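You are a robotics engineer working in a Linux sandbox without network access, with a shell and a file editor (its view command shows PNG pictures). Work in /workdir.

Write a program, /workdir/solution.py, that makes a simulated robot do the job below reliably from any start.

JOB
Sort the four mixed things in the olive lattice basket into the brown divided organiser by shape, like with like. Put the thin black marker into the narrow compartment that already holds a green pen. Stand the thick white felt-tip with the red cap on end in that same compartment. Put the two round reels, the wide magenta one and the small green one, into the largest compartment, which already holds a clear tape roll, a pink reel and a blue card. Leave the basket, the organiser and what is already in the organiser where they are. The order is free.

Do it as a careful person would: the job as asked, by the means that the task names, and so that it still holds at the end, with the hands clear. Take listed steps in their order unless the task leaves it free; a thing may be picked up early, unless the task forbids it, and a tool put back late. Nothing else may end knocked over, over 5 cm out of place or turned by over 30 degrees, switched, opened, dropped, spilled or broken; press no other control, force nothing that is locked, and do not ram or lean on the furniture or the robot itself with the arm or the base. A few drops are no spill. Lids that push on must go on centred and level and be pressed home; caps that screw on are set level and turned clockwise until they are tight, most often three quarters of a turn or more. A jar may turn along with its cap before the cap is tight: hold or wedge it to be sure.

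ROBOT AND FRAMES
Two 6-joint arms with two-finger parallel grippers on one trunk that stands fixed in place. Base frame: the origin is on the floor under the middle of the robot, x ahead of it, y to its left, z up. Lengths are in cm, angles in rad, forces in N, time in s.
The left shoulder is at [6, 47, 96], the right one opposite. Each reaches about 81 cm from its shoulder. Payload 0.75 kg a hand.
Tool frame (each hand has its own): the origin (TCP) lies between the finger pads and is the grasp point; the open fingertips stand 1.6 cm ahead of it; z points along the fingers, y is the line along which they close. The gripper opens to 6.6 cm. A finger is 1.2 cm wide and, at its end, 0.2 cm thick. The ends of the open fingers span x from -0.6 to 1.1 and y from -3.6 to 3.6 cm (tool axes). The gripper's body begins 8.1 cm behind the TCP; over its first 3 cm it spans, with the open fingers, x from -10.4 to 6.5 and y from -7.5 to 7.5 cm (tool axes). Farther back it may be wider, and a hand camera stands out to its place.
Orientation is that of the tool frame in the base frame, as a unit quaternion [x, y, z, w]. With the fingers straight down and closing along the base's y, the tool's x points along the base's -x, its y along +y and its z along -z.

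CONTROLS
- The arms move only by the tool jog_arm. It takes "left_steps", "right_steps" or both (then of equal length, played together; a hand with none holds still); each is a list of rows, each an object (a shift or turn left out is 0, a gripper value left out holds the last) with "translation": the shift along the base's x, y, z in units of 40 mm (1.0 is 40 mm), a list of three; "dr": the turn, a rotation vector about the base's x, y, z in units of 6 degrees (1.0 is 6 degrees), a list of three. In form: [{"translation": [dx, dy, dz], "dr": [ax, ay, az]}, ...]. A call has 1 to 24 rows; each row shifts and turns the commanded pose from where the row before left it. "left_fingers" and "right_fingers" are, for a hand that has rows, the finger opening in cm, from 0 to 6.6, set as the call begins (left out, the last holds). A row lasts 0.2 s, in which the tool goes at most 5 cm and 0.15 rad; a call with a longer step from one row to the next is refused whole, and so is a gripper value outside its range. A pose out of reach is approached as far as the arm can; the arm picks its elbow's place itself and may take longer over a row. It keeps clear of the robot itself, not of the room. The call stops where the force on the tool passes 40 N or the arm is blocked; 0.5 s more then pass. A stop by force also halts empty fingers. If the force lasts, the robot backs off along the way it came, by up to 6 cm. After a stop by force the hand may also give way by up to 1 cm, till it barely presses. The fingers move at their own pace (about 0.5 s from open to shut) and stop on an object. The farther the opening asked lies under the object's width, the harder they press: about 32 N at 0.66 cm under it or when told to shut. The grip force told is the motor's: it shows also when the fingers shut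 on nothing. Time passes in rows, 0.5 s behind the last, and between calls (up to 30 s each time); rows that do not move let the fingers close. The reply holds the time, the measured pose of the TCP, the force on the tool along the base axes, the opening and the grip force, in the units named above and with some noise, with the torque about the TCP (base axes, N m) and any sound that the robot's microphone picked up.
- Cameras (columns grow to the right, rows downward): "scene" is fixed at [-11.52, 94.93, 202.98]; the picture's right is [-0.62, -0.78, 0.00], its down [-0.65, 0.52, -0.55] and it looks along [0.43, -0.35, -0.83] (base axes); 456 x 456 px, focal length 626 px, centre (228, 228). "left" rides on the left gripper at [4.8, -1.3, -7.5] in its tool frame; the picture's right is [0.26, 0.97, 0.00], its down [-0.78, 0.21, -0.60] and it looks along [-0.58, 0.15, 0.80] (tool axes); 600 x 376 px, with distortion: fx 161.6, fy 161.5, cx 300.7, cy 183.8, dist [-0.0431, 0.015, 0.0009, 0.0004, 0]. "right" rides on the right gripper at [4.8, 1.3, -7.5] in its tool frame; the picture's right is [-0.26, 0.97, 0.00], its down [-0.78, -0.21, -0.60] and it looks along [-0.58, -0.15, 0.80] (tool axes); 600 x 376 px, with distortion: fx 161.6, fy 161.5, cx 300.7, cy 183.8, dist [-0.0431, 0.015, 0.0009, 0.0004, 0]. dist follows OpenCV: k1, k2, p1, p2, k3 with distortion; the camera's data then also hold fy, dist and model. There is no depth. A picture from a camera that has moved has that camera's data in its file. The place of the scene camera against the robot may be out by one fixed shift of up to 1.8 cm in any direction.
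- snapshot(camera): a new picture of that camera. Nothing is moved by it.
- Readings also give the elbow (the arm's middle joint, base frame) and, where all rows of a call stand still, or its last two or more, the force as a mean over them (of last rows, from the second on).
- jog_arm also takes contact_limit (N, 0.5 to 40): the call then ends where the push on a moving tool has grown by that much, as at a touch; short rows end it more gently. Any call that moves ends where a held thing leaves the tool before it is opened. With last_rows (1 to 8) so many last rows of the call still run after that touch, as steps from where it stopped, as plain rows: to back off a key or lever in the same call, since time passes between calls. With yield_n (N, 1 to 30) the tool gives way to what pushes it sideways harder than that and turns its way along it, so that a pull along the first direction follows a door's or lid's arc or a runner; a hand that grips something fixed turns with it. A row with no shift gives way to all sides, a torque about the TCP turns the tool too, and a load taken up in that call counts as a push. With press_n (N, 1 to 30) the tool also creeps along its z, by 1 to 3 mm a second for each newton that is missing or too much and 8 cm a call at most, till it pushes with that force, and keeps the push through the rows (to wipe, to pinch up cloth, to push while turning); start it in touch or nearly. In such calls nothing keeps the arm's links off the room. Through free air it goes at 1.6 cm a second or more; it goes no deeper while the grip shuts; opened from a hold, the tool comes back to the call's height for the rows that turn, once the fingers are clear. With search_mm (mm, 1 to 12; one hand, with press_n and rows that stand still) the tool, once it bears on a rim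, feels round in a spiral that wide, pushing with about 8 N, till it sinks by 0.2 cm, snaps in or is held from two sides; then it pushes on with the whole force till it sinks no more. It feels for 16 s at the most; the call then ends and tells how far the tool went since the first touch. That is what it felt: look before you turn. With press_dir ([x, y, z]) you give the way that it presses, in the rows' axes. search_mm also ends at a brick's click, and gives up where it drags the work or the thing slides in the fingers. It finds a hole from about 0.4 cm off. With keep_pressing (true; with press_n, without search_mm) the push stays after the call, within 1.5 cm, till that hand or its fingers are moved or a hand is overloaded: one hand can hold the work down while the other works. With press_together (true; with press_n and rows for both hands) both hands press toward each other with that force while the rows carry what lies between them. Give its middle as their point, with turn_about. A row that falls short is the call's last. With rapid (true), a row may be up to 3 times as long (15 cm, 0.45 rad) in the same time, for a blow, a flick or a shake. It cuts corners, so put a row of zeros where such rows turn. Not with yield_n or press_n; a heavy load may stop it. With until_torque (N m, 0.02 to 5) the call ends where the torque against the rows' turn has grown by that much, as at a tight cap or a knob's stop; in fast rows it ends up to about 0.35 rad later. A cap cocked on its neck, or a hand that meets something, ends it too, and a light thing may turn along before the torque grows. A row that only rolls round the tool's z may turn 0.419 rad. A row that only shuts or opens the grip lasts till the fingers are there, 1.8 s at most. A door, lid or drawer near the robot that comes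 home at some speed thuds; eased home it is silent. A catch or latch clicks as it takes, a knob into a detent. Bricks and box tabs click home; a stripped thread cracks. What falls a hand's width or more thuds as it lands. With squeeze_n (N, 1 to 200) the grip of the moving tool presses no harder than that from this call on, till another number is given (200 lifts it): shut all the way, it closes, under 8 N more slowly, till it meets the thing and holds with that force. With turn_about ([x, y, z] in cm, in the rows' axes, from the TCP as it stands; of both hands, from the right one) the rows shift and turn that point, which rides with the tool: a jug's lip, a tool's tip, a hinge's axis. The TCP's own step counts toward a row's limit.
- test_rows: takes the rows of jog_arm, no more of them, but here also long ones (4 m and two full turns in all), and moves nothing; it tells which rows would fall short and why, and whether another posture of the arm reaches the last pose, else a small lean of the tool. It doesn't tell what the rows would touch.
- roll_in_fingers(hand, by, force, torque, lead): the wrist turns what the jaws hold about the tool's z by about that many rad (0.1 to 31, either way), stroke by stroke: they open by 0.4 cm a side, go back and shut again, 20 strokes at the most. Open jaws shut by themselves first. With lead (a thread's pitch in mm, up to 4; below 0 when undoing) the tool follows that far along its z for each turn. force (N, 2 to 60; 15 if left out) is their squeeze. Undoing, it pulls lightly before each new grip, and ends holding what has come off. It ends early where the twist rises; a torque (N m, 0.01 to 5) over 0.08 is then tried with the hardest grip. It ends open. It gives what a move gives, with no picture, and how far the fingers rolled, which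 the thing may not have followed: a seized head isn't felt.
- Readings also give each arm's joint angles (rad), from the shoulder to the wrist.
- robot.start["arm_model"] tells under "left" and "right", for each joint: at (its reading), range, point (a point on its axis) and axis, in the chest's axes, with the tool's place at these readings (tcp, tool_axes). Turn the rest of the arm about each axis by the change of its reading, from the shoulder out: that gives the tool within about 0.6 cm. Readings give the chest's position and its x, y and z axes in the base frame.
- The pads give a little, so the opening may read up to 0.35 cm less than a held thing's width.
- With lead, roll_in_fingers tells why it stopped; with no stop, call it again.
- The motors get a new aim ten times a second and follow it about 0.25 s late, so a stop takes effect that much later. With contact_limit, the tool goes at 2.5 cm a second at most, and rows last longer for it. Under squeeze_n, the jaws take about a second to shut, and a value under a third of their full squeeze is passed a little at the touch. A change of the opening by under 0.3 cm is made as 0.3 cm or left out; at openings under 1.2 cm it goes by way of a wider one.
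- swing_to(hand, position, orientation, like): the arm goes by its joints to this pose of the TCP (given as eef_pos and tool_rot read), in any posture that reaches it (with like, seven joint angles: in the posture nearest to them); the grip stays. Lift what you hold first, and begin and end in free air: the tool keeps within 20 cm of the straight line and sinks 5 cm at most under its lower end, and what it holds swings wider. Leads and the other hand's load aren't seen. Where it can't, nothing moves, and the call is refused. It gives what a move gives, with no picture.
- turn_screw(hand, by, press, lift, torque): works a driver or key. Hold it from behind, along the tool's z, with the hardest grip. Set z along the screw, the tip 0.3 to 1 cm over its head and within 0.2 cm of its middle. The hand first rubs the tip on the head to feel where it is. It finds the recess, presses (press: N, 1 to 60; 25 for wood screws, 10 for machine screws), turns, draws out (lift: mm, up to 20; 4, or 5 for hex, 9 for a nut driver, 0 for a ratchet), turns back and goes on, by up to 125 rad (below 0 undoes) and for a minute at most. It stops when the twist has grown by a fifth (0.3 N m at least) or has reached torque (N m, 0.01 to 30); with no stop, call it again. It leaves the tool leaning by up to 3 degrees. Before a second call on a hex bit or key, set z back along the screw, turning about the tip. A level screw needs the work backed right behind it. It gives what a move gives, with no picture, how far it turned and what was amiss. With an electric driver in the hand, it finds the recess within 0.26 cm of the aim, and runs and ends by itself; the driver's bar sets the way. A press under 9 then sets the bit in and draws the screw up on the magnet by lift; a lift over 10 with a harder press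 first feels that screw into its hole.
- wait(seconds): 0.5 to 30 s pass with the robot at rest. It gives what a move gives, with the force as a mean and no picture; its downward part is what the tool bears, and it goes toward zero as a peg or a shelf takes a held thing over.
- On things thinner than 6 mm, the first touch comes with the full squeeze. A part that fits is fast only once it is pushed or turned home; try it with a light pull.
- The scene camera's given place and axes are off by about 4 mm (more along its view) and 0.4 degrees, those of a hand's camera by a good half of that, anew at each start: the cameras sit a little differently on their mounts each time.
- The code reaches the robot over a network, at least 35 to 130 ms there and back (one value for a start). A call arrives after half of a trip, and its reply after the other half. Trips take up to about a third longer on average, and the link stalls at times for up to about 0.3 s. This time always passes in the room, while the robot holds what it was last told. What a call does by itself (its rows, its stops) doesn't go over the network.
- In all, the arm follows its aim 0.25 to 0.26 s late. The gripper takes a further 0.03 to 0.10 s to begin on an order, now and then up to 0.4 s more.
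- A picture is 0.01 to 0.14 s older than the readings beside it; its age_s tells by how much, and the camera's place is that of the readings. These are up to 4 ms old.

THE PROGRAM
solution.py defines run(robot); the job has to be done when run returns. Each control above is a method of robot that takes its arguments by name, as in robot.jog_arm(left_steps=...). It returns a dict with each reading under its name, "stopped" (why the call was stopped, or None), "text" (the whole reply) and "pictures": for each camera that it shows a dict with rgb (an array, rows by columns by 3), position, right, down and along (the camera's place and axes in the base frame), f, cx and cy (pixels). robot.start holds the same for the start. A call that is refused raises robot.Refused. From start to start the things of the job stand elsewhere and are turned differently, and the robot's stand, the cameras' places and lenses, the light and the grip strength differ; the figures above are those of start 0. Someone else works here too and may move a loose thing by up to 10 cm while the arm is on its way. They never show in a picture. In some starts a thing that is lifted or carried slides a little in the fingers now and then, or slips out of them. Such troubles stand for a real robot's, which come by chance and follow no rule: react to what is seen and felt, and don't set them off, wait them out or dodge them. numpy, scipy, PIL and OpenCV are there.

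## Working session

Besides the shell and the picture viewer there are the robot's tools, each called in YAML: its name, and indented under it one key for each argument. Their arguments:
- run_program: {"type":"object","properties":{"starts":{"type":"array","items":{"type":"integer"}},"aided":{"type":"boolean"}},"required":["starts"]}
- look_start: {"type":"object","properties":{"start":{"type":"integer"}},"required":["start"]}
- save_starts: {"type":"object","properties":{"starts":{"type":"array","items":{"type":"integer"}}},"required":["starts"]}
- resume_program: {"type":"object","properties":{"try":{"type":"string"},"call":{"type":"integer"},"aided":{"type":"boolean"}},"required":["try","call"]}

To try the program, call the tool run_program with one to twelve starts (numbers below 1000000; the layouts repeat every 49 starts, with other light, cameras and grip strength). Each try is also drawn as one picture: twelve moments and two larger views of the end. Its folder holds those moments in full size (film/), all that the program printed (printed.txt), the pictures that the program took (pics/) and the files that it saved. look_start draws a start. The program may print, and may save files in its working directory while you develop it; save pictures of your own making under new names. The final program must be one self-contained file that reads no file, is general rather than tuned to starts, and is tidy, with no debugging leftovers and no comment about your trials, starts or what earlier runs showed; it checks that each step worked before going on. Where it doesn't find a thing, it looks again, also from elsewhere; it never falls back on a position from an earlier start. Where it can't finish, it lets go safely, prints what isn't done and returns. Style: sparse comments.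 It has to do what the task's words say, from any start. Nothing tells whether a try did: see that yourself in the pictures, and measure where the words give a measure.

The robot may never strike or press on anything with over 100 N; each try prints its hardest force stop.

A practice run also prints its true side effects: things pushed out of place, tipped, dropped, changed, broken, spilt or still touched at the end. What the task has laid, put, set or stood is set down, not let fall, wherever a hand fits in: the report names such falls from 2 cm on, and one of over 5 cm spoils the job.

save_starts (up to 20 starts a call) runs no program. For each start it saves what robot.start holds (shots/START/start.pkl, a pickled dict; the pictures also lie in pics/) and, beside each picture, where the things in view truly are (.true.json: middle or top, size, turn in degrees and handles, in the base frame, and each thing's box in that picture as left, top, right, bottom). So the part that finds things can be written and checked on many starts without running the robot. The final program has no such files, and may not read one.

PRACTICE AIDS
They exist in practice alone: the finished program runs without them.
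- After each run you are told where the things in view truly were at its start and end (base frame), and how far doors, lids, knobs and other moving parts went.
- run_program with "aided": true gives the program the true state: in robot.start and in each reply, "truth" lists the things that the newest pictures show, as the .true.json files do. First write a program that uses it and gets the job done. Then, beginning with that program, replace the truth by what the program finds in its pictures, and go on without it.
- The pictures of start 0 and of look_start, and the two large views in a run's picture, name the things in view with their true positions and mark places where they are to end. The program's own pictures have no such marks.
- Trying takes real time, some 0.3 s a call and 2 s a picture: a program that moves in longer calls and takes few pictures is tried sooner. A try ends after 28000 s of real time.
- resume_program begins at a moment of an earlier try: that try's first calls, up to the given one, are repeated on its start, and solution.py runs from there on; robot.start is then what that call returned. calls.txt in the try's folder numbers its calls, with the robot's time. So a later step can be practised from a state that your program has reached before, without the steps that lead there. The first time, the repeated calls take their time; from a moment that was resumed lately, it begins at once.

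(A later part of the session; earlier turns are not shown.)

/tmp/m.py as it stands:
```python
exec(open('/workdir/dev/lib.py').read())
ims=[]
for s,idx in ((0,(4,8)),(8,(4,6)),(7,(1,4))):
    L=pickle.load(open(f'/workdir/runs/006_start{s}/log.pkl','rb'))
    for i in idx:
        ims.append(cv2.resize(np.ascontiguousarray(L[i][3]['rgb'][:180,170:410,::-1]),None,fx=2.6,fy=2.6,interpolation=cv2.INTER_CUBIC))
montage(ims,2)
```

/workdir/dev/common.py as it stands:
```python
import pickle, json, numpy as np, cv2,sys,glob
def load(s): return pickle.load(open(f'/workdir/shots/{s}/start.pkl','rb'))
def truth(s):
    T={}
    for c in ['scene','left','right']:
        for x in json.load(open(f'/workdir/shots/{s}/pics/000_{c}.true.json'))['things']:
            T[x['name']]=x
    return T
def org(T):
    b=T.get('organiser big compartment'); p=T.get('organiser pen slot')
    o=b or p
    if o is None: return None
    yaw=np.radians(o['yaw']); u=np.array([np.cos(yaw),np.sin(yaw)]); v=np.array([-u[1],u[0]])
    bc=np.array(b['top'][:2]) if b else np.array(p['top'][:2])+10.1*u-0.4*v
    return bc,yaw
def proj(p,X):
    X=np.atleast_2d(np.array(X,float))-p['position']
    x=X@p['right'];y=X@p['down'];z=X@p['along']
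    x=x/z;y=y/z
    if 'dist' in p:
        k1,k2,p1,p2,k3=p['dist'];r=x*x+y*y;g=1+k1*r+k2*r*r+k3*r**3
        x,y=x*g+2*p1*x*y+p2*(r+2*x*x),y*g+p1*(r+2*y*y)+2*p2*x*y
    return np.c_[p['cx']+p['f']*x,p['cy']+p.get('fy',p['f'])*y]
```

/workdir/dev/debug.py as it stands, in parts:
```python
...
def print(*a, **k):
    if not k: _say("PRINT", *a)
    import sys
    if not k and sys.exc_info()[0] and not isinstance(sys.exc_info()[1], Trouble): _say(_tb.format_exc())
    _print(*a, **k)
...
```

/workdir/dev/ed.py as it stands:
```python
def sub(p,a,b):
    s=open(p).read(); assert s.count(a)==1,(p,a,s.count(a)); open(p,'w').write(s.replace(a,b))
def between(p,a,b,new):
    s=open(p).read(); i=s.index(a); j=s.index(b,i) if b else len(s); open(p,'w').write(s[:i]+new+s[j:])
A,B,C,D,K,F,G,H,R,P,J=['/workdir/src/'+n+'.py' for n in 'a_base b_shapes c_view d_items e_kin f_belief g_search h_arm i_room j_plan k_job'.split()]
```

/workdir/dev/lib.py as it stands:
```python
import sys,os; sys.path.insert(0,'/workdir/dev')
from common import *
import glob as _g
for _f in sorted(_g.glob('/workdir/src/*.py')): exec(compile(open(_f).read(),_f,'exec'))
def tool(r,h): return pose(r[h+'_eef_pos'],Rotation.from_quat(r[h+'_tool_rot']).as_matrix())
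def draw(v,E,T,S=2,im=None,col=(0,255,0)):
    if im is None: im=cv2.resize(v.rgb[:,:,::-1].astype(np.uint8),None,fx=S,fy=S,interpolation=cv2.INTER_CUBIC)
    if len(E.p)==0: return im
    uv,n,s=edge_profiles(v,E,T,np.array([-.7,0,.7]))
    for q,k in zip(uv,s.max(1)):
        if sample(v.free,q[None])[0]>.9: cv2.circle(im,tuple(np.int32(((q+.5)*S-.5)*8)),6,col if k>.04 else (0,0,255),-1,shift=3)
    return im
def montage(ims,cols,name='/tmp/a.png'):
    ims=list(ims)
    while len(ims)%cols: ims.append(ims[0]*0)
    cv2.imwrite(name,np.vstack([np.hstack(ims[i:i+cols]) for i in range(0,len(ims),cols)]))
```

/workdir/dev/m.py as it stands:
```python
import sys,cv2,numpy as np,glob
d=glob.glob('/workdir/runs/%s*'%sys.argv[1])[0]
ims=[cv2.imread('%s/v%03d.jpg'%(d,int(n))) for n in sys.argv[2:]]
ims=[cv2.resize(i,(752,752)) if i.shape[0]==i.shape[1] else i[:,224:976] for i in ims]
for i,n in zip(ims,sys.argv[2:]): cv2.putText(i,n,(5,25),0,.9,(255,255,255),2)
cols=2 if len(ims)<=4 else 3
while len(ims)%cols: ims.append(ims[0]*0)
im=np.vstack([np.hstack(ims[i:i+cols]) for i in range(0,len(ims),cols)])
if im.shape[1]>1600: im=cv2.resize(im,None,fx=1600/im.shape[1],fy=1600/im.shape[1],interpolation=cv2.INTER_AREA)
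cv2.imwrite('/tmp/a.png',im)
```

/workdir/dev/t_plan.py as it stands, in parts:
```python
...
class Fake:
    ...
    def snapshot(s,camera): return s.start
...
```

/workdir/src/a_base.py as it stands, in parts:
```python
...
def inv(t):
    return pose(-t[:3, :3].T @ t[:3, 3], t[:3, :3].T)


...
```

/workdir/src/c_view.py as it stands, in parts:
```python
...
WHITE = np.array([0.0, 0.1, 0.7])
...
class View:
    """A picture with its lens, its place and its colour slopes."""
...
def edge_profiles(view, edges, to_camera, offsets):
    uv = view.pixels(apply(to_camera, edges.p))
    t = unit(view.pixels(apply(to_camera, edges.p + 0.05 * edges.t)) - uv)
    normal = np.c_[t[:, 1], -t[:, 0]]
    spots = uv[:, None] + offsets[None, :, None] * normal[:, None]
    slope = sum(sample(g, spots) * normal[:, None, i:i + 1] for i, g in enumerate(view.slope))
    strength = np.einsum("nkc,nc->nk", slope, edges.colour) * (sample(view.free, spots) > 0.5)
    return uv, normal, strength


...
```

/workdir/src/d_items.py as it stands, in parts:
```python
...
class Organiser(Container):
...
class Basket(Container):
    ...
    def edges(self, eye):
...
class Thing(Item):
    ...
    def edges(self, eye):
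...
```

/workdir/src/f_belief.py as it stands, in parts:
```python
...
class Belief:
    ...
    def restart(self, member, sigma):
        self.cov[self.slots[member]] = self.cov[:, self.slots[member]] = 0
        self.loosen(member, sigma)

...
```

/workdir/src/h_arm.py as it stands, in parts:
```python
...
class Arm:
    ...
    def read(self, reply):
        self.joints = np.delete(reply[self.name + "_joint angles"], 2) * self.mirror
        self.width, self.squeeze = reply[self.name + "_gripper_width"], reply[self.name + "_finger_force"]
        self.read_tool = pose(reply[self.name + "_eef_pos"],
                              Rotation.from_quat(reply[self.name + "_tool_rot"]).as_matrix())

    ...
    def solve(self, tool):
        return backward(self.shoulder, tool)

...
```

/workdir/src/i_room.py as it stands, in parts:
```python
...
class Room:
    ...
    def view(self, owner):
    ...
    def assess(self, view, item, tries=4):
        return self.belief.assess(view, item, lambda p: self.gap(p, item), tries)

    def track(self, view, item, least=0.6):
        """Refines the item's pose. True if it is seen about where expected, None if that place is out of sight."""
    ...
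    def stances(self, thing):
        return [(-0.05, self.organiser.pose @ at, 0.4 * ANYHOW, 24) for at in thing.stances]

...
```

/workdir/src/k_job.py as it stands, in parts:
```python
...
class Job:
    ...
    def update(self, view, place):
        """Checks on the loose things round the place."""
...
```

```bash
cd /workdir && grep -E "find_settled white|find_thing white|CHECK|PRINT|MOVED|VIEW" runs/019_start52/debug.txt | grep -B1 -E "find_settled white|CHECK|PRINT|MOVED" | cut -c1-190 | head -50; echo; grep -B3 -A1 "MOVED" runs/019_start70/debug.txt | cut -c1-190
```

```text
  161 c89 VIEW 15 right [ 36.38 -16.28  95.19]
  161 c89 CHECK [('magenta', (array([-3.33, -0.81,  0.8 ]), 'yaw', -126.0, 'tilt', 0))]
--
  239 c141 VIEW 24 right [ 36.06 -16.16  95.11]
  239 c141 CHECK [('magenta', (array([-3.33, -0.81,  0.8 ]), 'yaw', -126.0, 'tilt', 0)), ('green', (array([-3.04, -0.68,  2.6 ]), 'yaw', -120.0, 'tilt', 0))]
--
  313 c190 VIEW 32 left [ 41.26 -15.43  89.76]
  347 c210    MOVED green pen [-0.2  0.   0. ]
  347 c210 VIEW 33 right [ 36.18 -16.39  95.2 ]
  347 c210    find_settled white felt-tip True [0.63] [ 42.49 -13.82  83.29] err [ 1.49  0.68 -0.01] tilt 78.2/98 off [-1.25  0.23 -0.74  2.65 -3.02 -0.59] 0.2s
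  347 c210 CHECK [('magenta', (array([-3.33, -0.81,  0.8 ]), 'yaw', -126.0, 'tilt', 0)), ('green', (array([-3.04, -0.68,  2.6 ]), 'yaw', -120.0, 'tilt', 0)), ('red', (array([-10.97,  -3.36, 
  356 c214    MOVED olive lattice basket [0.3 1.2 0. ]
--
  388 c219 VIEW 36 left [47.36 14.03 80.67]
  400 c228    MOVED olive lattice basket [ 0.6 -0.1  0. ]
--
  469 c244 VIEW 41 left [35.07 10.61 81.06]
  482 c254    MOVED olive lattice basket [ 0.5 -0.3  0. ]
--
  550 c270 VIEW 46 left [34.93 11.53 80.99]
  561 c278    MOVED olive lattice basket [ 0.5 -0.3  0. ]
--
  613 c295 VIEW 50 right [36.42 10.27 85.12]
  613 c295 PRINT Note: the black marker seems to have been moved.
--
  638 c307 VIEW 53 right [38.89  9.99 81.19]
  652 c317    MOVED olive lattice basket [-0.3  0.2  0. ]
--
  770 c408 VIEW 66 right [ 35.89 -16.37  95.48]
  770 c408    find_settled white felt-tip False [0.52, 0.45, 0.25, 0.54, 0.25] [ 42.34 -13.95  83.27] err [ 1.34  0.55 -0.03] tilt 77.9/98 off [-0.86  0.26 -0.87  2.25 -2.47  0.93] 0.9s
--
  777 c410 VIEW 67 right [ 41.98 -15.2   94.87]
  777 c410    find_settled white felt-tip False [0.57, 0.58, 0.36, 0.58, 0.47] [ 42.33 -13.96  83.27] err [ 1.33  0.54 -0.03] tilt 77.9/98 off [-0.96  0.26 -0.96  2.57 -2.41  0.82] 1.0s
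--
  785 c412 VIEW 68 right [ 33.15 -15.09  94.86]
  785 c412    find_settled white felt-tip False [0.55, 0.52, 0.15, 0.55, 0.22] [ 42.32 -13.96  83.27] err [ 1.32  0.54 -0.03] tilt 77.9/98 off [-1.06  0.17 -0.76  2.41 -2.41  0.78] 0.9s
  785 c412    find_thing white felt-tip False ['c0.47/0.46/0.40/0.38', 0.33, 0.42, 'c0.55/0.37/0.36/0.17', 0.33, 0.42, 0.46, 0.42] [ 42.32 -13.96  83.27] err [ 1.32  0.54 -0.03] tilt 77.9/98
  785 c412 CHECK [('magenta', (array([-3.33, -0.81,  0.8 ]), 'yaw', -126.0, 'tilt', 0)), ('green', (array([-3.04, -0.68,  2.6 ]), 'yaw', -120.0, 'tilt', 0)), ('black', (array([-10.37,  -0.87
--
  932 c470    find_thing white felt-tip False ['c0.41/0.27/0.23', None, 0.04, 'c0.42/0.34/0.09', None, 0.04, None, 0.4] None  off [-0.75  0.5  -0.74  2.61 -2.35  0.27] 2.1s
  932 c470 PRINT Note: the white felt-tip is not to be found.
--
 1109 c531 VIEW 113 right [ 37.28 -18.67  92.74]
 1109 c531 PRINT Note: the white felt-tip seems to have been moved.
--
 1250 c587    find_thing white felt-tip False ['c0.39/0.15/0.14/0.12', 'c0.27/0.26/0.23/0.18', 0.39, 0.16, 0.59, 0.2, 0.48, 0.4] None  off [-0.8   0.45 -0.74  2.53 -2.06  0.19] 2.0s
 1250 c587 PRINT Note: the white felt-tip is not to be found.
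--
 1384 c640    find_thing white felt-tip False ['c0.34/0.13', 'c0.34/0.32/0.23/0.15', 0.42, 0.13, 0.7, 0.18, 0.75, 0.3] None  off [-0.75  0.38 -0.75  2.62 -2.04 -0.11] 2.0s
 1384 c640 PRINT Note: the white felt-tip is not to be found.

  197 c115    reach z 78.3 left [-0.14 -0.04 -0.05] rot 0.5 n 3 lag [ 1  8 -7  5 -7 -1] F 8 q3 1.46
  199 c116    fingers 0.00 -> 1.54
  201 c117    reach z 85.3 left [0.38 0.08 0.39] rot 0.9 n 1 lag [ 0 47  9 -4 -4 -5] F 9 q3 1.43
  201 c118    MOVED olive lattice basket [ 0.3 -0.7  0. ]
  201 c118 VIEW 26 right [ 56.75 -58.79  84.89]
--
  273 c160    reach z 78.1 left [-0.22  0.01 -0.29] rot 1.3 n 3 lag [ -2  -4 -13   6   6   0] F 19 q3 1.23
  275 c161    fingers 0.00 -> 0.94
  278 c162    reach z 85.1 left [0.39 0.03 0.34] rot 1.1 n 1 lag [ 3 50 10 -5 -4 -3] F 9 q3 1.17
  278 c163    MOVED olive lattice basket [ 0.8 -0.5  0. ]
  278 c163 VIEW 35 right [ 58.35 -62.66  84.76]
--
  322 c187    reach z 77.9 left [-0.21  0.11 -0.38] rot 1.4 n 3 lag [ -1  -6 -25  -5  28   1] F 21 q3 1.59
  323 c188    fingers 0.00 -> 0.94
  326 c189    reach z 84.9 left [-0.1  -0.04 -0.12] rot 0.3 n 1 lag [ 0 46  4 -5  0  1] F 9 q3 1.53
  326 c190    MOVED olive lattice basket [0.5 0.2 0. ]
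  326 c190 VIEW 40 right [ 51.44 -56.52  85.05]
--
  368 c212    reach z 78.1 left [-0.15  0.21 -0.23] rot 0.7 n 3 lag [ -3   5 -25  -7  26 -25] F 15 q3 1.46
  370 c213    fingers 0.00 -> 0.98
  372 c214    reach z 85.1 left [ 0.24 -0.3   0.07] rot 1.2 n 1 lag [ -3  46   2  10  -1 -14] F 8 q3 1.45
  372 c215    MOVED olive lattice basket [1.2 0.  0. ]
  372 c215 VIEW 45 right [ 56.03 -59.7   85.07]
```

```bash
cd /workdir && python dev/m.py 019_start52 33 66 67 68; grep -E "GRIP|LAYBY|TAKEN|LET GO|PLAN|held|TRAVEL" runs/019_start70/debug.txt | sed -n '/GRIP black/,$p' | cut -c1-220 | head -40
```

```text
  254 c149 GRIP black marker 22.6 right [ 58.61 -62.84  78.14] z [ 0.27  0.26 -0.93] 1.96 2.0s
  254 c149 GRIP black marker 0.2 right [ 58.73 -62.72  78.11] z [ 0.18  0.18 -0.97] 2.76 0.0s
  254 c149 LAYBY 3.4 [ 51.65 -56.65  78.35] 1.6s
  261 c150 TRAVEL right [ 58.73 -62.72  85.11] z [ 0.18  0.18 -0.97] q [-0.36  0.74  1.17  0.21  1.14 -1.21] left [-0.02  0.15 -0.02]
  278 c163    held True 0.95 ['0.95/0.10', '0.99/0.36'] was [-2.07 -0.    2.17] [-0.97 -0.    0.26] now [-2.17  0.01  2.15] [-0.96  0.01  0.26] w 0.94 err [-0.5   0.61  0.11] tilt 1.2/3
  278 c163 TAKEN black marker
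  278 c163 LAYBY 3.2 [ 51.67 -56.69  78.58] 0.7s
  285 c165 TRAVEL right [ 51.67 -56.69  82.58] z [ 0.13 -0.23 -0.96] q [-0.1   0.5   1.71 -0.34  0.79  1.17] left [ 0.16 -0.13 -0.11]
  285 c166    held True 1.00 ['1.00/0.01', '1.00/0.22'] was [-2.17  0.01  2.15] [-0.96  0.01  0.26] now [-2.18  0.02  2.16] [-0.96  0.01  0.27] w 0.94 err [-0.82 -0.08 -0.07] tilt 0.8/5
  294 c171 LET GO [-15.84 -15.67   0.85] 
  299 c173 TRAVEL right [ 52.94 -58.85  95.  ] z [ 0. -0. -1.] q [-0.23  0.48  1.27 -0.07  1.38  0.06] left [0.01 0.02 0.24]
  301 c175 GRIP black marker 24.6 right [ 49.98 -55.48  78.13] z [ 0.3  -0.4  -0.87] 1.96 2.5s
  301 c175 GRIP black marker 4.5 right [ 50.6  -56.33  77.95] z [-0.  0. -1.] 1.96 0.1s
  301 c175 LAYBY 3.3 [ 51.81 -56.94  78.2 ] 1.0s
  308 c176 TRAVEL right [ 50.6  -56.33  84.95] z [-0.  0. -1.] q [-0.2   0.51  1.58 -0.05  1.03  0.79] left [-0.04 -0.01  0.16]
  326 c190    held True 1.00 ['0.44/0.04', '1.00/0.29'] was [-2.17 -0.    1.5 ] [ 1.  0. -0.] now [-2.38  0.    1.7 ] [ 0.99 -0.01 -0.11] w 0.94 err [-0.67  0.57 -0.04] tilt 6.4/2
  326 c190 TAKEN black marker
  326 c190 LAYBY 2.6 [ 56.57 -60.47  78.5 ] 3.5s
  332 c191 TRAVEL right [ 56.57 -60.47  82.5 ] z [ 0.02 -0.11 -0.99] q [-0.21  0.74  1.26 -0.15  1.09  1.29] left [ 0.13 -0.22  0.44]
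  332 c192    held True 1.00 ['1.00/0.01', '1.00/0.16'] was [-2.38  0.    1.7 ] [ 0.99 -0.01 -0.11] now [-2.39 -0.    1.7 ] [ 0.99 -0.   -0.11] w 0.94 err [-0.75  0.49 -0.  ] tilt 0.8/4
  340 c197 LET GO [-20.51 -11.54   0.76] 
  346 c199 TRAVEL right [ 55.15 -62.42  95.  ] z [ 0.1  -0.03 -1.  ] q [-0.29  0.52  1.19 -0.05  1.31  0.05] left [ 0.05  0.02 -0.05]
  348 c201 GRIP black marker 2.4 right [ 55.66 -59.65  78.1 ] z [ 0.1  -0.61 -0.79] 2.76 2.9s
  356 c202 TRAVEL right [ 55.66 -59.65  85.1 ] z [ 0.1  -0.61 -0.79] q [-0.01  0.64  1.49 -0.8   1.02  1.87] left [-0.05  0.07 -0.03]
  372 c215    held True 1.00 ['1.00/0.13', '1.00/0.10'] was [-1.76  0.    3.29] [ 0.79  0.   -0.62] now [-1.88  0.01  3.26] [ 0.78  0.   -0.62] w 0.94 err [-0.69  0.27  0.  ] tilt 1.3/1
  372 c215 TAKEN black marker
  372 c215 PLAN cost 1.5 tilt 41 z [-0.37 -0.55 -0.75] [[-10.2, 0.9, 9.9], [-10.2, 0.9, 7.6], [-10.2, 0.9, 5.8], [-10.8, 0.8, 0.9]]
  378 c216 TRAVEL right [ 40.7  -62.98  95.24] z [ 0.33  0.57 -0.75] q [-0.76  0.23  1.81  0.66  1.34  1.03] left [ 0.21 -0.12  0.51]
  378 c217    held True 1.00 ['1.00/0.02', '1.00/0.01'] was [-1.88  0.01  3.26] [ 0.78  0.   -0.62] now [-1.9   0.02  3.25] [ 0.78 -0.   -0.62] w 0.94 err [-0.5   1.29 -0.13] tilt 77.7/74
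  382 c218 TRAVEL right [ 46.7  -73.38  93.24] z [ 0.33  0.57 -0.75] q [-0.83  0.64  1.23  0.65  1.53  1.07] left [-0.04  0.02  0.24]
  382 c219    held True 1.00  was [-1.9   0.02  3.25] [ 0.78 -0.   -0.62] now [-1.9   0.02  3.25] [ 0.78 -0.   -0.62] w 0.94 err [-0.36  1.38  0.06] tilt 79.0/76
  387 c224    held True 0.84  was [-1.9   0.02  3.25] [ 0.78 -0.   -0.62] now [-1.9   0.02  3.25] [ 0.78 -0.   -0.62] w 0.94 err [-0.13  0.32 -0.03] tilt 78.5/77
  395 c232    held True 0.98  was [-1.9   0.02  3.25] [ 0.78 -0.   -0.62] now [-1.9   0.02  3.25] [ 0.78 -0.   -0.62] w 0.94 err [-0.18  0.32  0.14] tilt 77.7/76
  400 c237    held True 0.93  was [-1.9   0.02  3.25] [ 0.78 -0.   -0.62] now [-1.9   0.02  3.25] [ 0.78 -0.   -0.62] w 0.94 err [-0.19  0.26  0.04] tilt 77.8/76
  408 c243 LET GO [-10.99  -0.8    7.22] 
  416 c246 TRAVEL right [ 42.01 -73.03  95.  ] z [ 0. -0. -1.] q [-0.61  0.34  1.49 -0.04  1.33  0.05] left [ 0.03 -0.11 -0.18]
```

View /tmp/a.png

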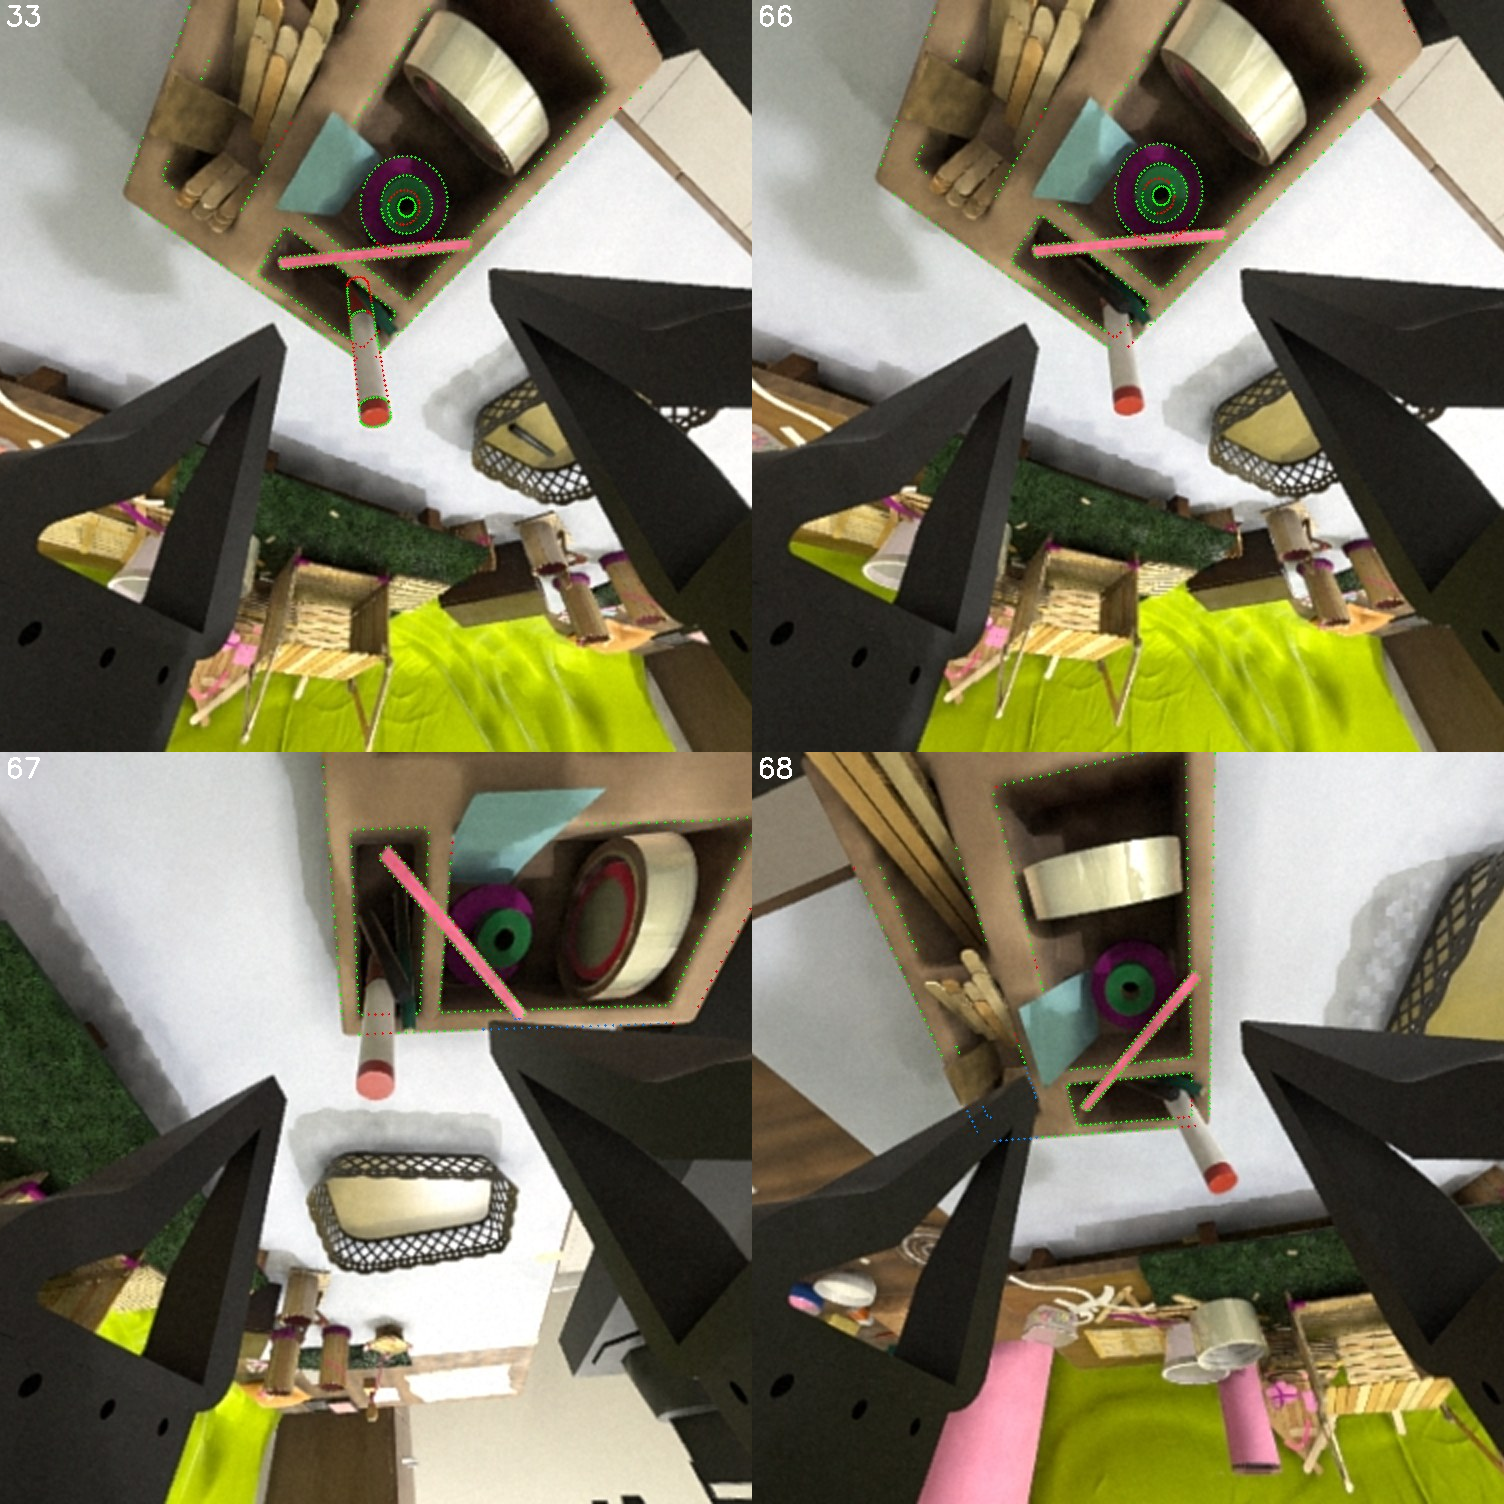

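```bash
cd /workdir
ls runs/019_start52/pics | head -5; cat runs/019_start52/pics/$(ls runs/019_start52/pics | grep json | sed -n 8p) | head -c 600; echo; grep -E "PLAN|LET GO" runs/019_start72/debug.txt | head -3 | cut -c1-200
python - <<'EOF'
import glob,re
for f in sorted(glob.glob('/workdir/runs/01[6-9]_*/debug.txt')):
    if any(k in f for k in ('start77','start82','start74')): continue
    L=open(f).read().split('\n')
    for i,l in enumerate(L):
        if 'TAKEN' in l and ('felt' in l or 'marker' in l):
            blk=L[i-8:i]; j=[k for k,x in enumerate(blk) if 'fingers 0.00' in x]
            if not j: continue
            r=blk[j[0]-1]; mv=[re.search(r'basket (\[.*\])',x)[1] for x in blk if 'MOVED olive' in x]
            g=[x for x in L[:i] if 'TRAVEL' in x][-1]
            z=float(re.search(r'z \[(.*?)\]',g)[1].split()[2])
            h=[x for x in blk if 'held' in x][0]
            print(f.split('/')[-2][:11].ljust(11),l.split()[-1][:4],'z%.2f'%z,re.search(r'left (\[.*?\])',r)[1].split()[-1],re.search(r'n (\d+)',r)[0],re.search(r'F \d+',r)[0],'errz',re.search(r'err \[(.*?)\]',h)[1].split()[-1] if 'err' in h else '',mv)
EOF
```

```text
000_left.json
000_left.png
000_right.json
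000_right.png
000_scene.json
{"position": [37.59, 13.53, 102.59], "right": [0.5044, 0.8635, -0.0001], "down": [0.6923, -0.4043, 0.5977], "along": [0.5161, -0.3015, -0.8017], "f": 161.6, "cx": 300.7, "cy": 183.8, "fy": 161.5, "dist": [-0.0431, 0.015, 0.0009, 0.0004, 0], "model": "radial", "age_s": 0.023}
   66 c22 PLAN cost 13.9 tilt 34 z [ 0.4   0.4  -0.83] [[-1.7, 0.8, 12.4], [-1.7, 0.8, 10.1], [-1.7, 0.8, 8.3], [-1.3, 0.5, 5.2]]
  122 c67 LET GO [-2.76  2.06  6.07] ['0.23/0.04']
  187 c92 PLAN cost 9.8 tilt 34 z [ 0.4   0.4  -0.83] [[-1.7, 0.3, 10.7], [-1.7, 0.3, 8.5], [-1.6, 0.3, 6.7], [-0.8, 0.6, 4.9]]
016_start2  felt z-0.97 ] n 3 F 15 errz 0.07 ['[1. 0. 0.]']
016_start2  felt z-0.93 ] n 1 F 6 errz -0. []
016_start2  felt z-0.87 -0.11] n 3 F 18 errz 0.09 []
016_start2  mark z-1.00 -0.12] n 3 F 22 errz -0.01 ['[0.4 0.  0. ]']
016_start2  mark z-0.69 ] n 3 F 15 errz 0.07 []
016_start20 felt z-0.87 -0.06] n 3 F 7 errz 0.06 ['[0.8 0.2 0. ]']
016_start23 felt z-0.97 -0.07] n 3 F 15 errz 0.08 ['[0.4 0.5 0. ]']
016_start23 mark z-0.93 -0.03] n 3 F 7 errz 0.1 ['[0.6 0.7 0. ]']
016_start42 felt z-0.97 -0.07] n 3 F 26 errz -0.02 ['[ 1.2 -0.5  0. ]']
016_start42 felt z-0.87 0.04] n 3 F 5 errz -0. []
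016_start42 mark z-0.97 -0.23] n 3 F 12 errz -0.04 ['[ 0.9 -0.2  0. ]']
016_start42 mark z-0.69 -0.09] n 3 F 20 errz 0.03 []
018_start11 felt z-0.93 -0.02] n 3 F 10 errz 0.01 ['[-0.5  0.3  0. ]']
018_start11 mark z-0.93 0.12] n 3 F 21 errz -0.25 ['[-0.1  0.2  0. ]']
018_start12 felt z-0.87 -0.12] n 3 F 11 errz -0.06 ['[-0.2  0.   0. ]']
018_start12 mark z-0.93 ] n 2 F 6 errz 0.09 ['[-0.1  0.3  0. ]']
018_start13 felt z-0.93 -0.07] n 1 F 7 errz 0.01 ['[ 0.6 -0.5  0. ]']
018_start13 mark z-0.93 0.06] n 3 F 24 errz -0.04 ['[ 0.1 -0.2  0. ]']
018_start14 felt z-0.87 0.06] n 3 F 21 errz 0.07 []
018_start14 mark z-0.93 0.07] n 2 F 26 errz -0.16 []
018_start4  felt z-0.93 -0.15] n 3 F 14 errz -0.07 ['[0.8 0.4 0. ]']
018_start4  mark z-0.93 0.08] n 3 F 11 errz -0.08 []
018_start5  felt z-0.87 -0.02] n 3 F 15 errz 0.05 ['[0.5 0.6 0. ]']
018_start5  mark z-0.93 0.15] n 3 F 18 errz -0.17 []
018_start6  felt z-0.87 0.01] n 3 F 10 errz 0.11 ['[ 0.7 -0.7  0. ]']
018_start6  mark z-0.93 -0.01] n 3 F 1 errz -0.11 []
018_start9  felt z-0.87 ] n 3 F 17 errz -0.07 ['[0.7 0.6 0. ]']
018_start9  mark z-0.93 0.05] n 3 F 22 errz -0.05 []
019_start52 felt z-0.97 0.09] n 3 F 6 errz -0.02 []
019_start52 mark z-1.00 ] n 3 F 17 errz -0.23 ['[ 0.6 -0.1  0. ]']
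019_start52 mark z-0.97 ] n 3 F 12 errz -0.08 ['[ 0.5 -0.3  0. ]']
019_start52 mark z-1.00 -0.05] n 3 F 17 errz 0. ['[ 0.5 -0.3  0. ]']
019_start52 mark z-0.87 -0.35] n 3 F 17 errz 0.22 ['[-0.3  0.2  0. ]']
019_start57 felt z-0.93 0.06] n 3 F 5 errz 0.03 ['[-0.9  0.1  0. ]']
019_start57 mark z-0.93 ] n 3 F 11 errz 0.2 ['[-0.3 -0.1  0. ]']
019_start69 felt z-0.87 -0.01] n 3 F 4 errz -0.1 []
019_start69 mark z-0.93 ] n 3 F 8 errz -0.14 ['[ 0.6 -0.2  0. ]']
019_start69 mark z-0.69 -0.25] n 3 F 14 errz 0.02 []
019_start70 felt z-0.93 -0.05] n 3 F 8 errz -0.05 ['[ 0.3 -0.7  0. ]']
019_start70 mark z-0.97 -0.29] n 3 F 19 errz 0.11 ['[ 0.8 -0.5  0. ]']
019_start70 mark z-1.00 -0.38] n 3 F 21 errz -0.04 ['[0.5 0.2 0. ]']
019_start70 mark z-0.79 -0.23] n 3 F 15 errz 0. ['[1.2 0.  0. ]']
019_start72 felt z-0.97 -0.09] n 3 F 9 errz 0.08 ['[0.8 0.6 0. ]']
019_start72 mark z-0.93 0.01] n 3 F 10 errz 0.02 ['[0.4 0.2 0. ]']
```

```bash
cd /workdir && sed -n 183,193p runs/018_start6/debug.txt | cut -c1-200; cat > solution.py <<'EOF'
def run(robot):
    def show(tag, r=None):
        t = {x["name"]: x for x in robot.snapshot(camera="right")["truth"]}
        t.update({x["name"]: x for x in robot.snapshot(camera="scene")["truth"]})
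        print(tag, [(t[n]["centre"], t[n].get("yaw"), t[n].get("tilt")) for n in ("olive lattice basket", "marker pen") if n in t], r and (r["right_eef_pos"], r["right_gripper_width"]))
    still = [{"translation": [0, 0, 0]}] * 5
    show("down", robot.start)
    for w in (2.8, 2.2, 0):
        show(w, robot.jog_arm(right_steps=still, right_fingers=w))
    for i in range(5):
        show("up", robot.jog_arm(right_steps=[{"translation": [0, 0, 0.2]}, still[0]]))
EOF
```

```text
  252 c142    reach z 85.3 left [-0.14  0.17 -0.23] rot 0.5 n 1 lag [ 2  9  8 -3 -1 -3] F 26 q3 1.05
  252 c143 VIEW 27 right [ 64.41 -58.34  85.48]
  252 c143    track white felt-tip True [0.86, 0.87] [ 65.18 -57.22  77.2 ] err [ 0.28  0.78 -0.  ] tilt 0.1/0 off [ 0.3  -0.16  0.15  1.89  0.2  -3.9 ] 0.2s
  252 c143    track black marker True [0.96] [ 67.88 -59.92  76.83] err [0.08 0.88 0.03] tilt 0.0/0 off [ 0.27 -0.2   0.17  1.9   0.24 -3.85] 0.1s
  254 c144    reach z 81.3 left [0.14 0.24 0.14] rot 0.3 n 1 lag [-1  8 -2 -4  3  4] F 7 q3 1.10
  254 c145 VIEW 28 right [ 64.09 -58.37  81.09]
  254 c145    track white felt-tip True [0.75, 0.76] [ 65.16 -57.22  77.2 ] err [0.26 0.78 0.  ] tilt 0.1/0 off [ 0.32 -0.27  0.16  1.68  0.27 -3.67] 0.3s
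  256 c146    reach z 79.7 left [ 0.01 -0.13  0.04] rot 0.5 n 1 lag [  1  12 -11 -12  12  12] F 6 q3 1.11
  260 c149    reach z 78.3 left [-0.09  0.06  0.01] rot 0.5 n 3 lag [  5  14 -10  -8   7   6] F 10 q3 1.11
  261 c150    fingers 0.00 -> 1.55
  264 c151    reach z 85.3 left [0.27 0.1  0.89] rot 0.6 n 1 lag [ 3 48  9 -5 -1  0] F 9 q3 1.10
```

resume_program:
  try: "runs/018_start6"
  call: 149
  aided: true

```text
start 6: the program ran to its end; ended at 272 s after 26 calls; force stops 0; side effects: marker is still touched; picture: runs/020_start6/film.png
truly, at the start (base frame, cm): black marker middle [67.9, -60.8, 76.8], turned -135.0 degrees; organiser pen slot top [34.7, -86.0, 76.6], turned 71.0 degrees; marker pen middle [65.1, -58.0, 77.2], turned -135.0 degrees; magenta ribbon reel middle [58.9, -56.7, 77.1], turned -135.0 degrees; organiser big compartment top [38.4, -76.6, 76.6], turned 71.0 degrees; green thread reel middle [61.9, -52.0, 77.3], turned -135.0 degrees; craft stick middle [30.7, -68.9, 80.6], turned 68.0 degrees; craft stick middle [31.8, -69.4, 80.7], turned 68.0 degrees; craft stick middle [33.0, -69.7, 80.6], turned 68.0 degrees; narrow tape roll middle [39.5, -73.8, 80.6], turned 161.0 degrees; half stick middle [27.9, -75.2, 81.5], turned 68.0 degrees; pink ribbon reel middle [39.5, -73.8, 80.2], turned 161.0 degrees; long stick offcut middle [30.5, -76.5, 81.7], turned 68.0 degrees; stick stub middle [28.3, -76.5, 81.2], turned 67.0 degrees; long stick offcut middle [30.2, -77.2, 81.5], turned 68.0 degrees; half stick middle [29.1, -77.2, 81.0], turned 68.0 degrees
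truly, at the end (base frame, cm): black marker middle [67.7, -60.9, 76.8], turned -135.0 degrees; organiser pen slot top [34.7, -86.0, 76.6], turned 71.0 degrees; marker pen middle [64.3, -58.0, 78.4], turned -136.0 degrees; magenta ribbon reel middle [38.2, -79.4, 77.4], turned -66.0 degrees; organiser big compartment top [38.4, -76.6, 76.6], turned 71.0 degrees; green thread reel middle [37.9, -79.0, 79.2], turned 15.0 degrees; olive lattice basket middle [63.6, -56.8, 78.3], turned -135.0 degrees; pen stand with a star middle [92.1, -57.8, 80.2], turned -159.0 degrees; square stick pot middle [89.2, -69.7, 78.3], turned -178.0 degrees; narrow tape roll middle [39.5, -73.8, 80.6], turned 161.0 degrees; green turf mat middle [77.2, -89.4, 83.3], turned -135.0 degrees; craft stick middle [33.0, -69.7, 80.6], turned 68.0 degrees; craft stick middle [31.8, -69.4, 80.7], turned 68.0 degrees; skewer panel middle [88.7, -80.6, 84.0], turned -128.0 degrees; craft stick middle [30.7, -68.9, 80.6], turned 68.0 degrees; brown desk organiser middle [34.2, -77.4, 79.3], turned 71.0 degrees
down [([63.6, -56.6, 78.3], -135.0, 0), ([65.0, -58.1, 77.2], -135.0, 0)] ([64.1, -58.92, 78.01], 3.5)
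2.8 [([63.8, -56.8, 78.3], -135.0, 0), ([65.1, -58.2, 77.2], -135.0, 0)] ([64.11, -58.9, 78.01], 2.83)
2.2 [([63.8, -56.8, 78.3], -135.0, 0), ([65.2, -58.2, 77.2], -135.0, 0)] ([64.12, -58.89, 78.01], 2.23)
0 [([63.9, -56.9, 78.3], -135.0, 0), ([65.1, -58.1, 77.2], -136.0, 0)] ([64.11, -58.9, 78.0], 1.55)
up [([63.7, -56.8, 78.3], -135.0, 0), ([64.9, -58.0, 77.2], -136.0, 1)] ([63.97, -58.83, 77.99], 1.55)
up [([63.6, -56.8, 78.3], -135.0, 0), ([64.8, -58.0, 77.2], -136.0, 1)] ([63.83, -58.84, 77.99], 1.55)
up [([63.6, -56.8, 78.3], -135.0, 0), ([64.4, -58.0, 77.3], -136.0, 2)] ([63.52, -58.79, 78.12], 1.55)
up [([63.6, -56.8, 78.3], -135.0, 0), ([64.3, -58.0, 77.7], -136.0, 2)] ([63.38, -58.78, 78.53], 1.55)
up [([63.6, -56.8, 78.3], -135.0, 0), ([64.3, -58.0, 78.4], -136.0, 2)] ([63.36, -58.78, 79.22], 1.55)
```

```bash
cd /workdir && cat > dev/replay.py <<'EOF'
# view_at(run, n): the job as of the last saved state, and view n of that run
exec(open('/workdir/dev/lib.py').read())
import glob,re,json,pickle,time
from PIL import Image
np.set_printoptions(precision=2,suppress=True,linewidth=170)
_O=Organiser();Organiser.__init__=lambda s:s.__dict__.update(_O.__dict__)
def picture(d,stem):
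    p=json.load(open(f'{d}/pics/{stem}.json')); p['rgb']=np.array(Image.open(f'{d}/pics/{stem}.png').convert('RGB')); return p
class Fake:
    class Refused(Exception): pass
    def snapshot(s,camera): return {'pictures':{camera:s.pic}}
def view_at(run,n):
    d=glob.glob('/workdir/runs/'+run)[0]; L=open(d+'/debug.txt').read().split('\n')
    i=next(k for k,l in enumerate(L) if f' VIEW {n} ' in l); name=L[i].split()[4]
    c=[l.split()[1] for l in L[:i] if ' STATE ' in l]
    s=pickle.load(open(f'{d}/state_{c[-1]}.pkl','rb'))
    stems=sorted(os.path.basename(f)[:-4] for f in glob.glob(d+'/pics/*.png') if not os.path.basename(f).startswith('000'))
    rb=Fake(); rb.start=dict(load(int(d.split('start')[-1])%49)); rb.start['pictures']={k:picture(d,'000_'+k) for k in ('left','right','scene')}
    job=Job(rb); r=job.room
    for it,p in zip(r.items,s['poses']): it.pose=p
    r.belief.cov,r.scene.place,r.clutter,r.top=s['cov'],s['scene'],np.float64(s['clutter']),np.float64(s['top'])
    for a,x in zip(r.arms,s['arms']): a.__dict__.update(x); a.held=None; a.width=6.6; a.mount_fits=[0]*9
    job.placed={t for t in r.things if t.name in s['done']}
    rb.pic=picture(d,stems[n-1]); assert stems[n-1].endswith(name),(stems[n-1],name)
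    owner=r.scene if name=='scene' else r.arms[name=='right']
    if name!='scene':
        owner.read_tool=View(rb.pic).given_place@inv(owner.given_mount); owner.joints=owner.solve(owner.read_tool)
    return job,r.view(owner),L[i:]
EOF
cat > /tmp/t.py <<'EOF'
exec(open('/workdir/dev/replay.py').read())
# felt-tip in the slot: match by edge kinds, for views with the felt-tip in place and for views before it was
rows=[]
for f in sorted(glob.glob('/workdir/runs/01[89]_*/debug.txt')):
    run=f.split('/')[-2]
    if run[9:] in('77','82','74'): continue
    L=open(f).read().split('\n'); n=None; got=0
    for l in L:
        if ' VIEW ' in l: n=int(l.split()[3])
        kind='yes' if 'find_settled white' in l else 'no' if 'find_settled green' in l and not got else None
        if not kind or got>2: continue
        got+=1
        job,v,_=view_at(run,n); r=job.room; r.track(v,r.organiser); t=r.things[2]
        out=[]
        for b,p,sp,tr in r.stances(t):
            cov=r.belief.cov.copy(); t.pose=p; r.belief.restart(t,sp); m,_=r.assess(v,t,tr); r.belief.cov=cov; out.append(m or 0)
        print(run,n,kind,np.array(out),flush=True)
EOF
python /tmp/t.py 2>&1 | tee /tmp/base.txt
```

```text
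018_start11 30 no [0.24 0.22 0.27 0.24]
018_start11 39 yes [0.79 0.49 0.64 0.37]
018_start11 49 yes [0.78 0.47 0.45 0.4 ]
018_start12 22 no [0.29 0.27 0.2  0.2 ]
018_start12 31 yes [0.86 0.25 0.46 0.28]
018_start12 41 yes [0.8  0.27 0.47 0.3 ]
018_start13 26 no [0.31 0.27 0.24 0.29]
018_start13 35 yes [0.84 0.62 0.65 0.38]
018_start13 45 yes [0.86 0.65 0.61 0.42]
018_start14 24 no [0.1  0.28 0.11 0.25]
018_start14 33 yes [0.75 0.46 0.26 0.38]
018_start14 43 yes [0.72 0.39 0.29 0.43]
018_start4 22 no [0.29 0.3  0.21 0.27]
018_start4 31 yes [0.77 0.41 0.59 0.27]
018_start4 41 yes [0.75 0.38 0.64 0.19]
018_start5 22 no [0.22 0.22 0.14 0.22]
018_start5 31 yes [0.84 0.33 0.44 0.26]
018_start5 41 yes [0.8  0.33 0.4  0.29]
018_start6 25 no [0.21 0.2  0.11 0.21]
018_start6 37 yes [0.82 0.33 0.44 0.24]
018_start6 47 yes [0.81 0.3  0.43 0.31]
018_start9 22 no [0.37 0.25 0.28 0.31]
018_start9 31 yes [0.95 0.27 0.97 0.22]
018_start9 41 yes [0.95 0.27 0.7  0.22]
019_start52 24 no [0.1  0.27 0.12 0.18]
019_start52 33 yes [0.5  0.29 0.64 0.26]
019_start52 66 yes [0.45 0.25 0.54 0.25]
019_start57 27 no [0.14 0.27 0.14 0.24]
019_start57 36 yes [0.78 0.26 0.45 0.19]
019_start57 46 yes [0.8  0.27 0.46 0.27]
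019_start69 33 no [0.15 0.21 0.16 0.19]
019_start69 42 yes [0.52 0.21 0.42 0.25]
019_start69 43 yes [0.45 0.16 0.37 0.18]
019_start70 22 no [0.23 0.19 0.22 0.19]
019_start70 31 yes [0.69 0.18 0.29 0.22]
019_start70 51 yes [0.71 0.23 0.38 0.29]
019_start72 36 no [0.31 0.31 0.38 0.32]
019_start72 45 yes [0.86 0.42 0.69 0.22]
019_start72 55 yes [0.89 0.37 0.65 0.23]
```

```bash
cd /workdir && python - <<'EOF'
exec(open('/workdir/dev/ed.py').read())
sub(C,'''    return uv, normal, strength
''','''    # Shaded white may be darker than its ground.
    return uv, normal, np.where(np.all(edges.colour == WHITE, axis=1, keepdims=True), np.abs(strength), strength)
''')
EOF
python /tmp/t.py > /tmp/new.txt 2>&1; paste /tmp/base.txt <(sed 's/.*\[/[/' /tmp/new.txt) | awk '{print}' | cut -c1-110; python dev/m.py 019_start69 42 43
```

```text
018_start11 30 no [0.24 0.22 0.27 0.24]	[0.43 0.34 0.48 0.3 ]
018_start11 39 yes [0.79 0.49 0.64 0.37]	[0.79 0.6  0.63 0.46]
018_start11 49 yes [0.78 0.47 0.45 0.4 ]	[0.8  0.55 0.52 0.45]
018_start12 22 no [0.29 0.27 0.2  0.2 ]	[0.43 0.42 0.42 0.32]
018_start12 31 yes [0.86 0.25 0.46 0.28]	[0.87 0.5  0.6  0.37]
018_start12 41 yes [0.8  0.27 0.47 0.3 ]	[0.83 0.56 0.6  0.5 ]
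018_start13 26 no [0.31 0.27 0.24 0.29]	[0.4  0.39 0.45 0.3 ]
018_start13 35 yes [0.84 0.62 0.65 0.38]	[0.84 0.73 0.68 0.48]
018_start13 45 yes [0.86 0.65 0.61 0.42]	[0.87 0.68 0.71 0.49]
018_start14 24 no [0.1  0.28 0.11 0.25]	[0.24 0.46 0.19 0.45]
018_start14 33 yes [0.75 0.46 0.26 0.38]	[0.8  0.58 0.49 0.48]
018_start14 43 yes [0.72 0.39 0.29 0.43]	[0.78 0.66 0.45 0.51]
018_start4 22 no [0.29 0.3  0.21 0.27]	[0.42 0.4  0.46 0.31]
018_start4 31 yes [0.77 0.41 0.59 0.27]	[0.78 0.45 0.81 0.38]
018_start4 41 yes [0.75 0.38 0.64 0.19]	[0.76 0.49 0.8  0.3 ]
018_start5 22 no [0.22 0.22 0.14 0.22]	[0.36 0.38 0.24 0.31]
018_start5 31 yes [0.84 0.33 0.44 0.26]	[0.86 0.48 0.64 0.39]
018_start5 41 yes [0.8  0.33 0.4  0.29]	[0.83 0.49 0.6  0.53]
018_start6 25 no [0.21 0.2  0.11 0.21]	[0.25 0.39 0.25 0.3 ]
018_start6 37 yes [0.82 0.33 0.44 0.24]	[0.85 0.43 0.65 0.52]
018_start6 47 yes [0.81 0.3  0.43 0.31]	[0.84 0.45 0.68 0.57]
018_start9 22 no [0.37 0.25 0.28 0.31]	[0.25 0.3  0.62 0.33]
018_start9 31 yes [0.95 0.27 0.97 0.22]	[0.9  0.37 0.97 0.33]
018_start9 41 yes [0.95 0.27 0.7  0.22]	[0.9  0.39 0.83 0.3 ]
019_start52 24 no [0.1  0.27 0.12 0.18]	[0.32 0.4  0.25 0.37]
019_start52 33 yes [0.5  0.29 0.64 0.26]	[0.52 0.38 0.85 0.33]
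019_start52 66 yes [0.45 0.25 0.54 0.25]	[0.48 0.37 0.75 0.32]
019_start57 27 no [0.14 0.27 0.14 0.24]	[0.23 0.43 0.24 0.44]
019_start57 36 yes [0.78 0.26 0.45 0.19]	[0.84 0.38 0.62 0.29]
019_start57 46 yes [0.8  0.27 0.46 0.27]	[0.81 0.36 0.62 0.37]
019_start69 33 no [0.15 0.21 0.16 0.19]	[0.39 0.48 0.25 0.43]
019_start69 42 yes [0.52 0.21 0.42 0.25]	[0.58 0.39 0.51 0.43]
019_start69 43 yes [0.45 0.16 0.37 0.18]	[0.45 0.31 0.57 0.29]
019_start70 22 no [0.23 0.19 0.22 0.19]	[0.33 0.38 0.34 0.33]
019_start70 31 yes [0.69 0.18 0.29 0.22]	[0.79 0.34 0.57 0.28]
019_start70 51 yes [0.71 0.23 0.38 0.29]	[0.75 0.39 0.52 0.39]
019_start72 36 no [0.31 0.31 0.38 0.32]	[0.43 0.41 0.61 0.43]
019_start72 45 yes [0.86 0.42 0.69 0.22]	[0.89 0.45 0.7  0.37]
019_start72 55 yes [0.89 0.37 0.65 0.23]	[0.89 0.41 0.7  0.32]
```

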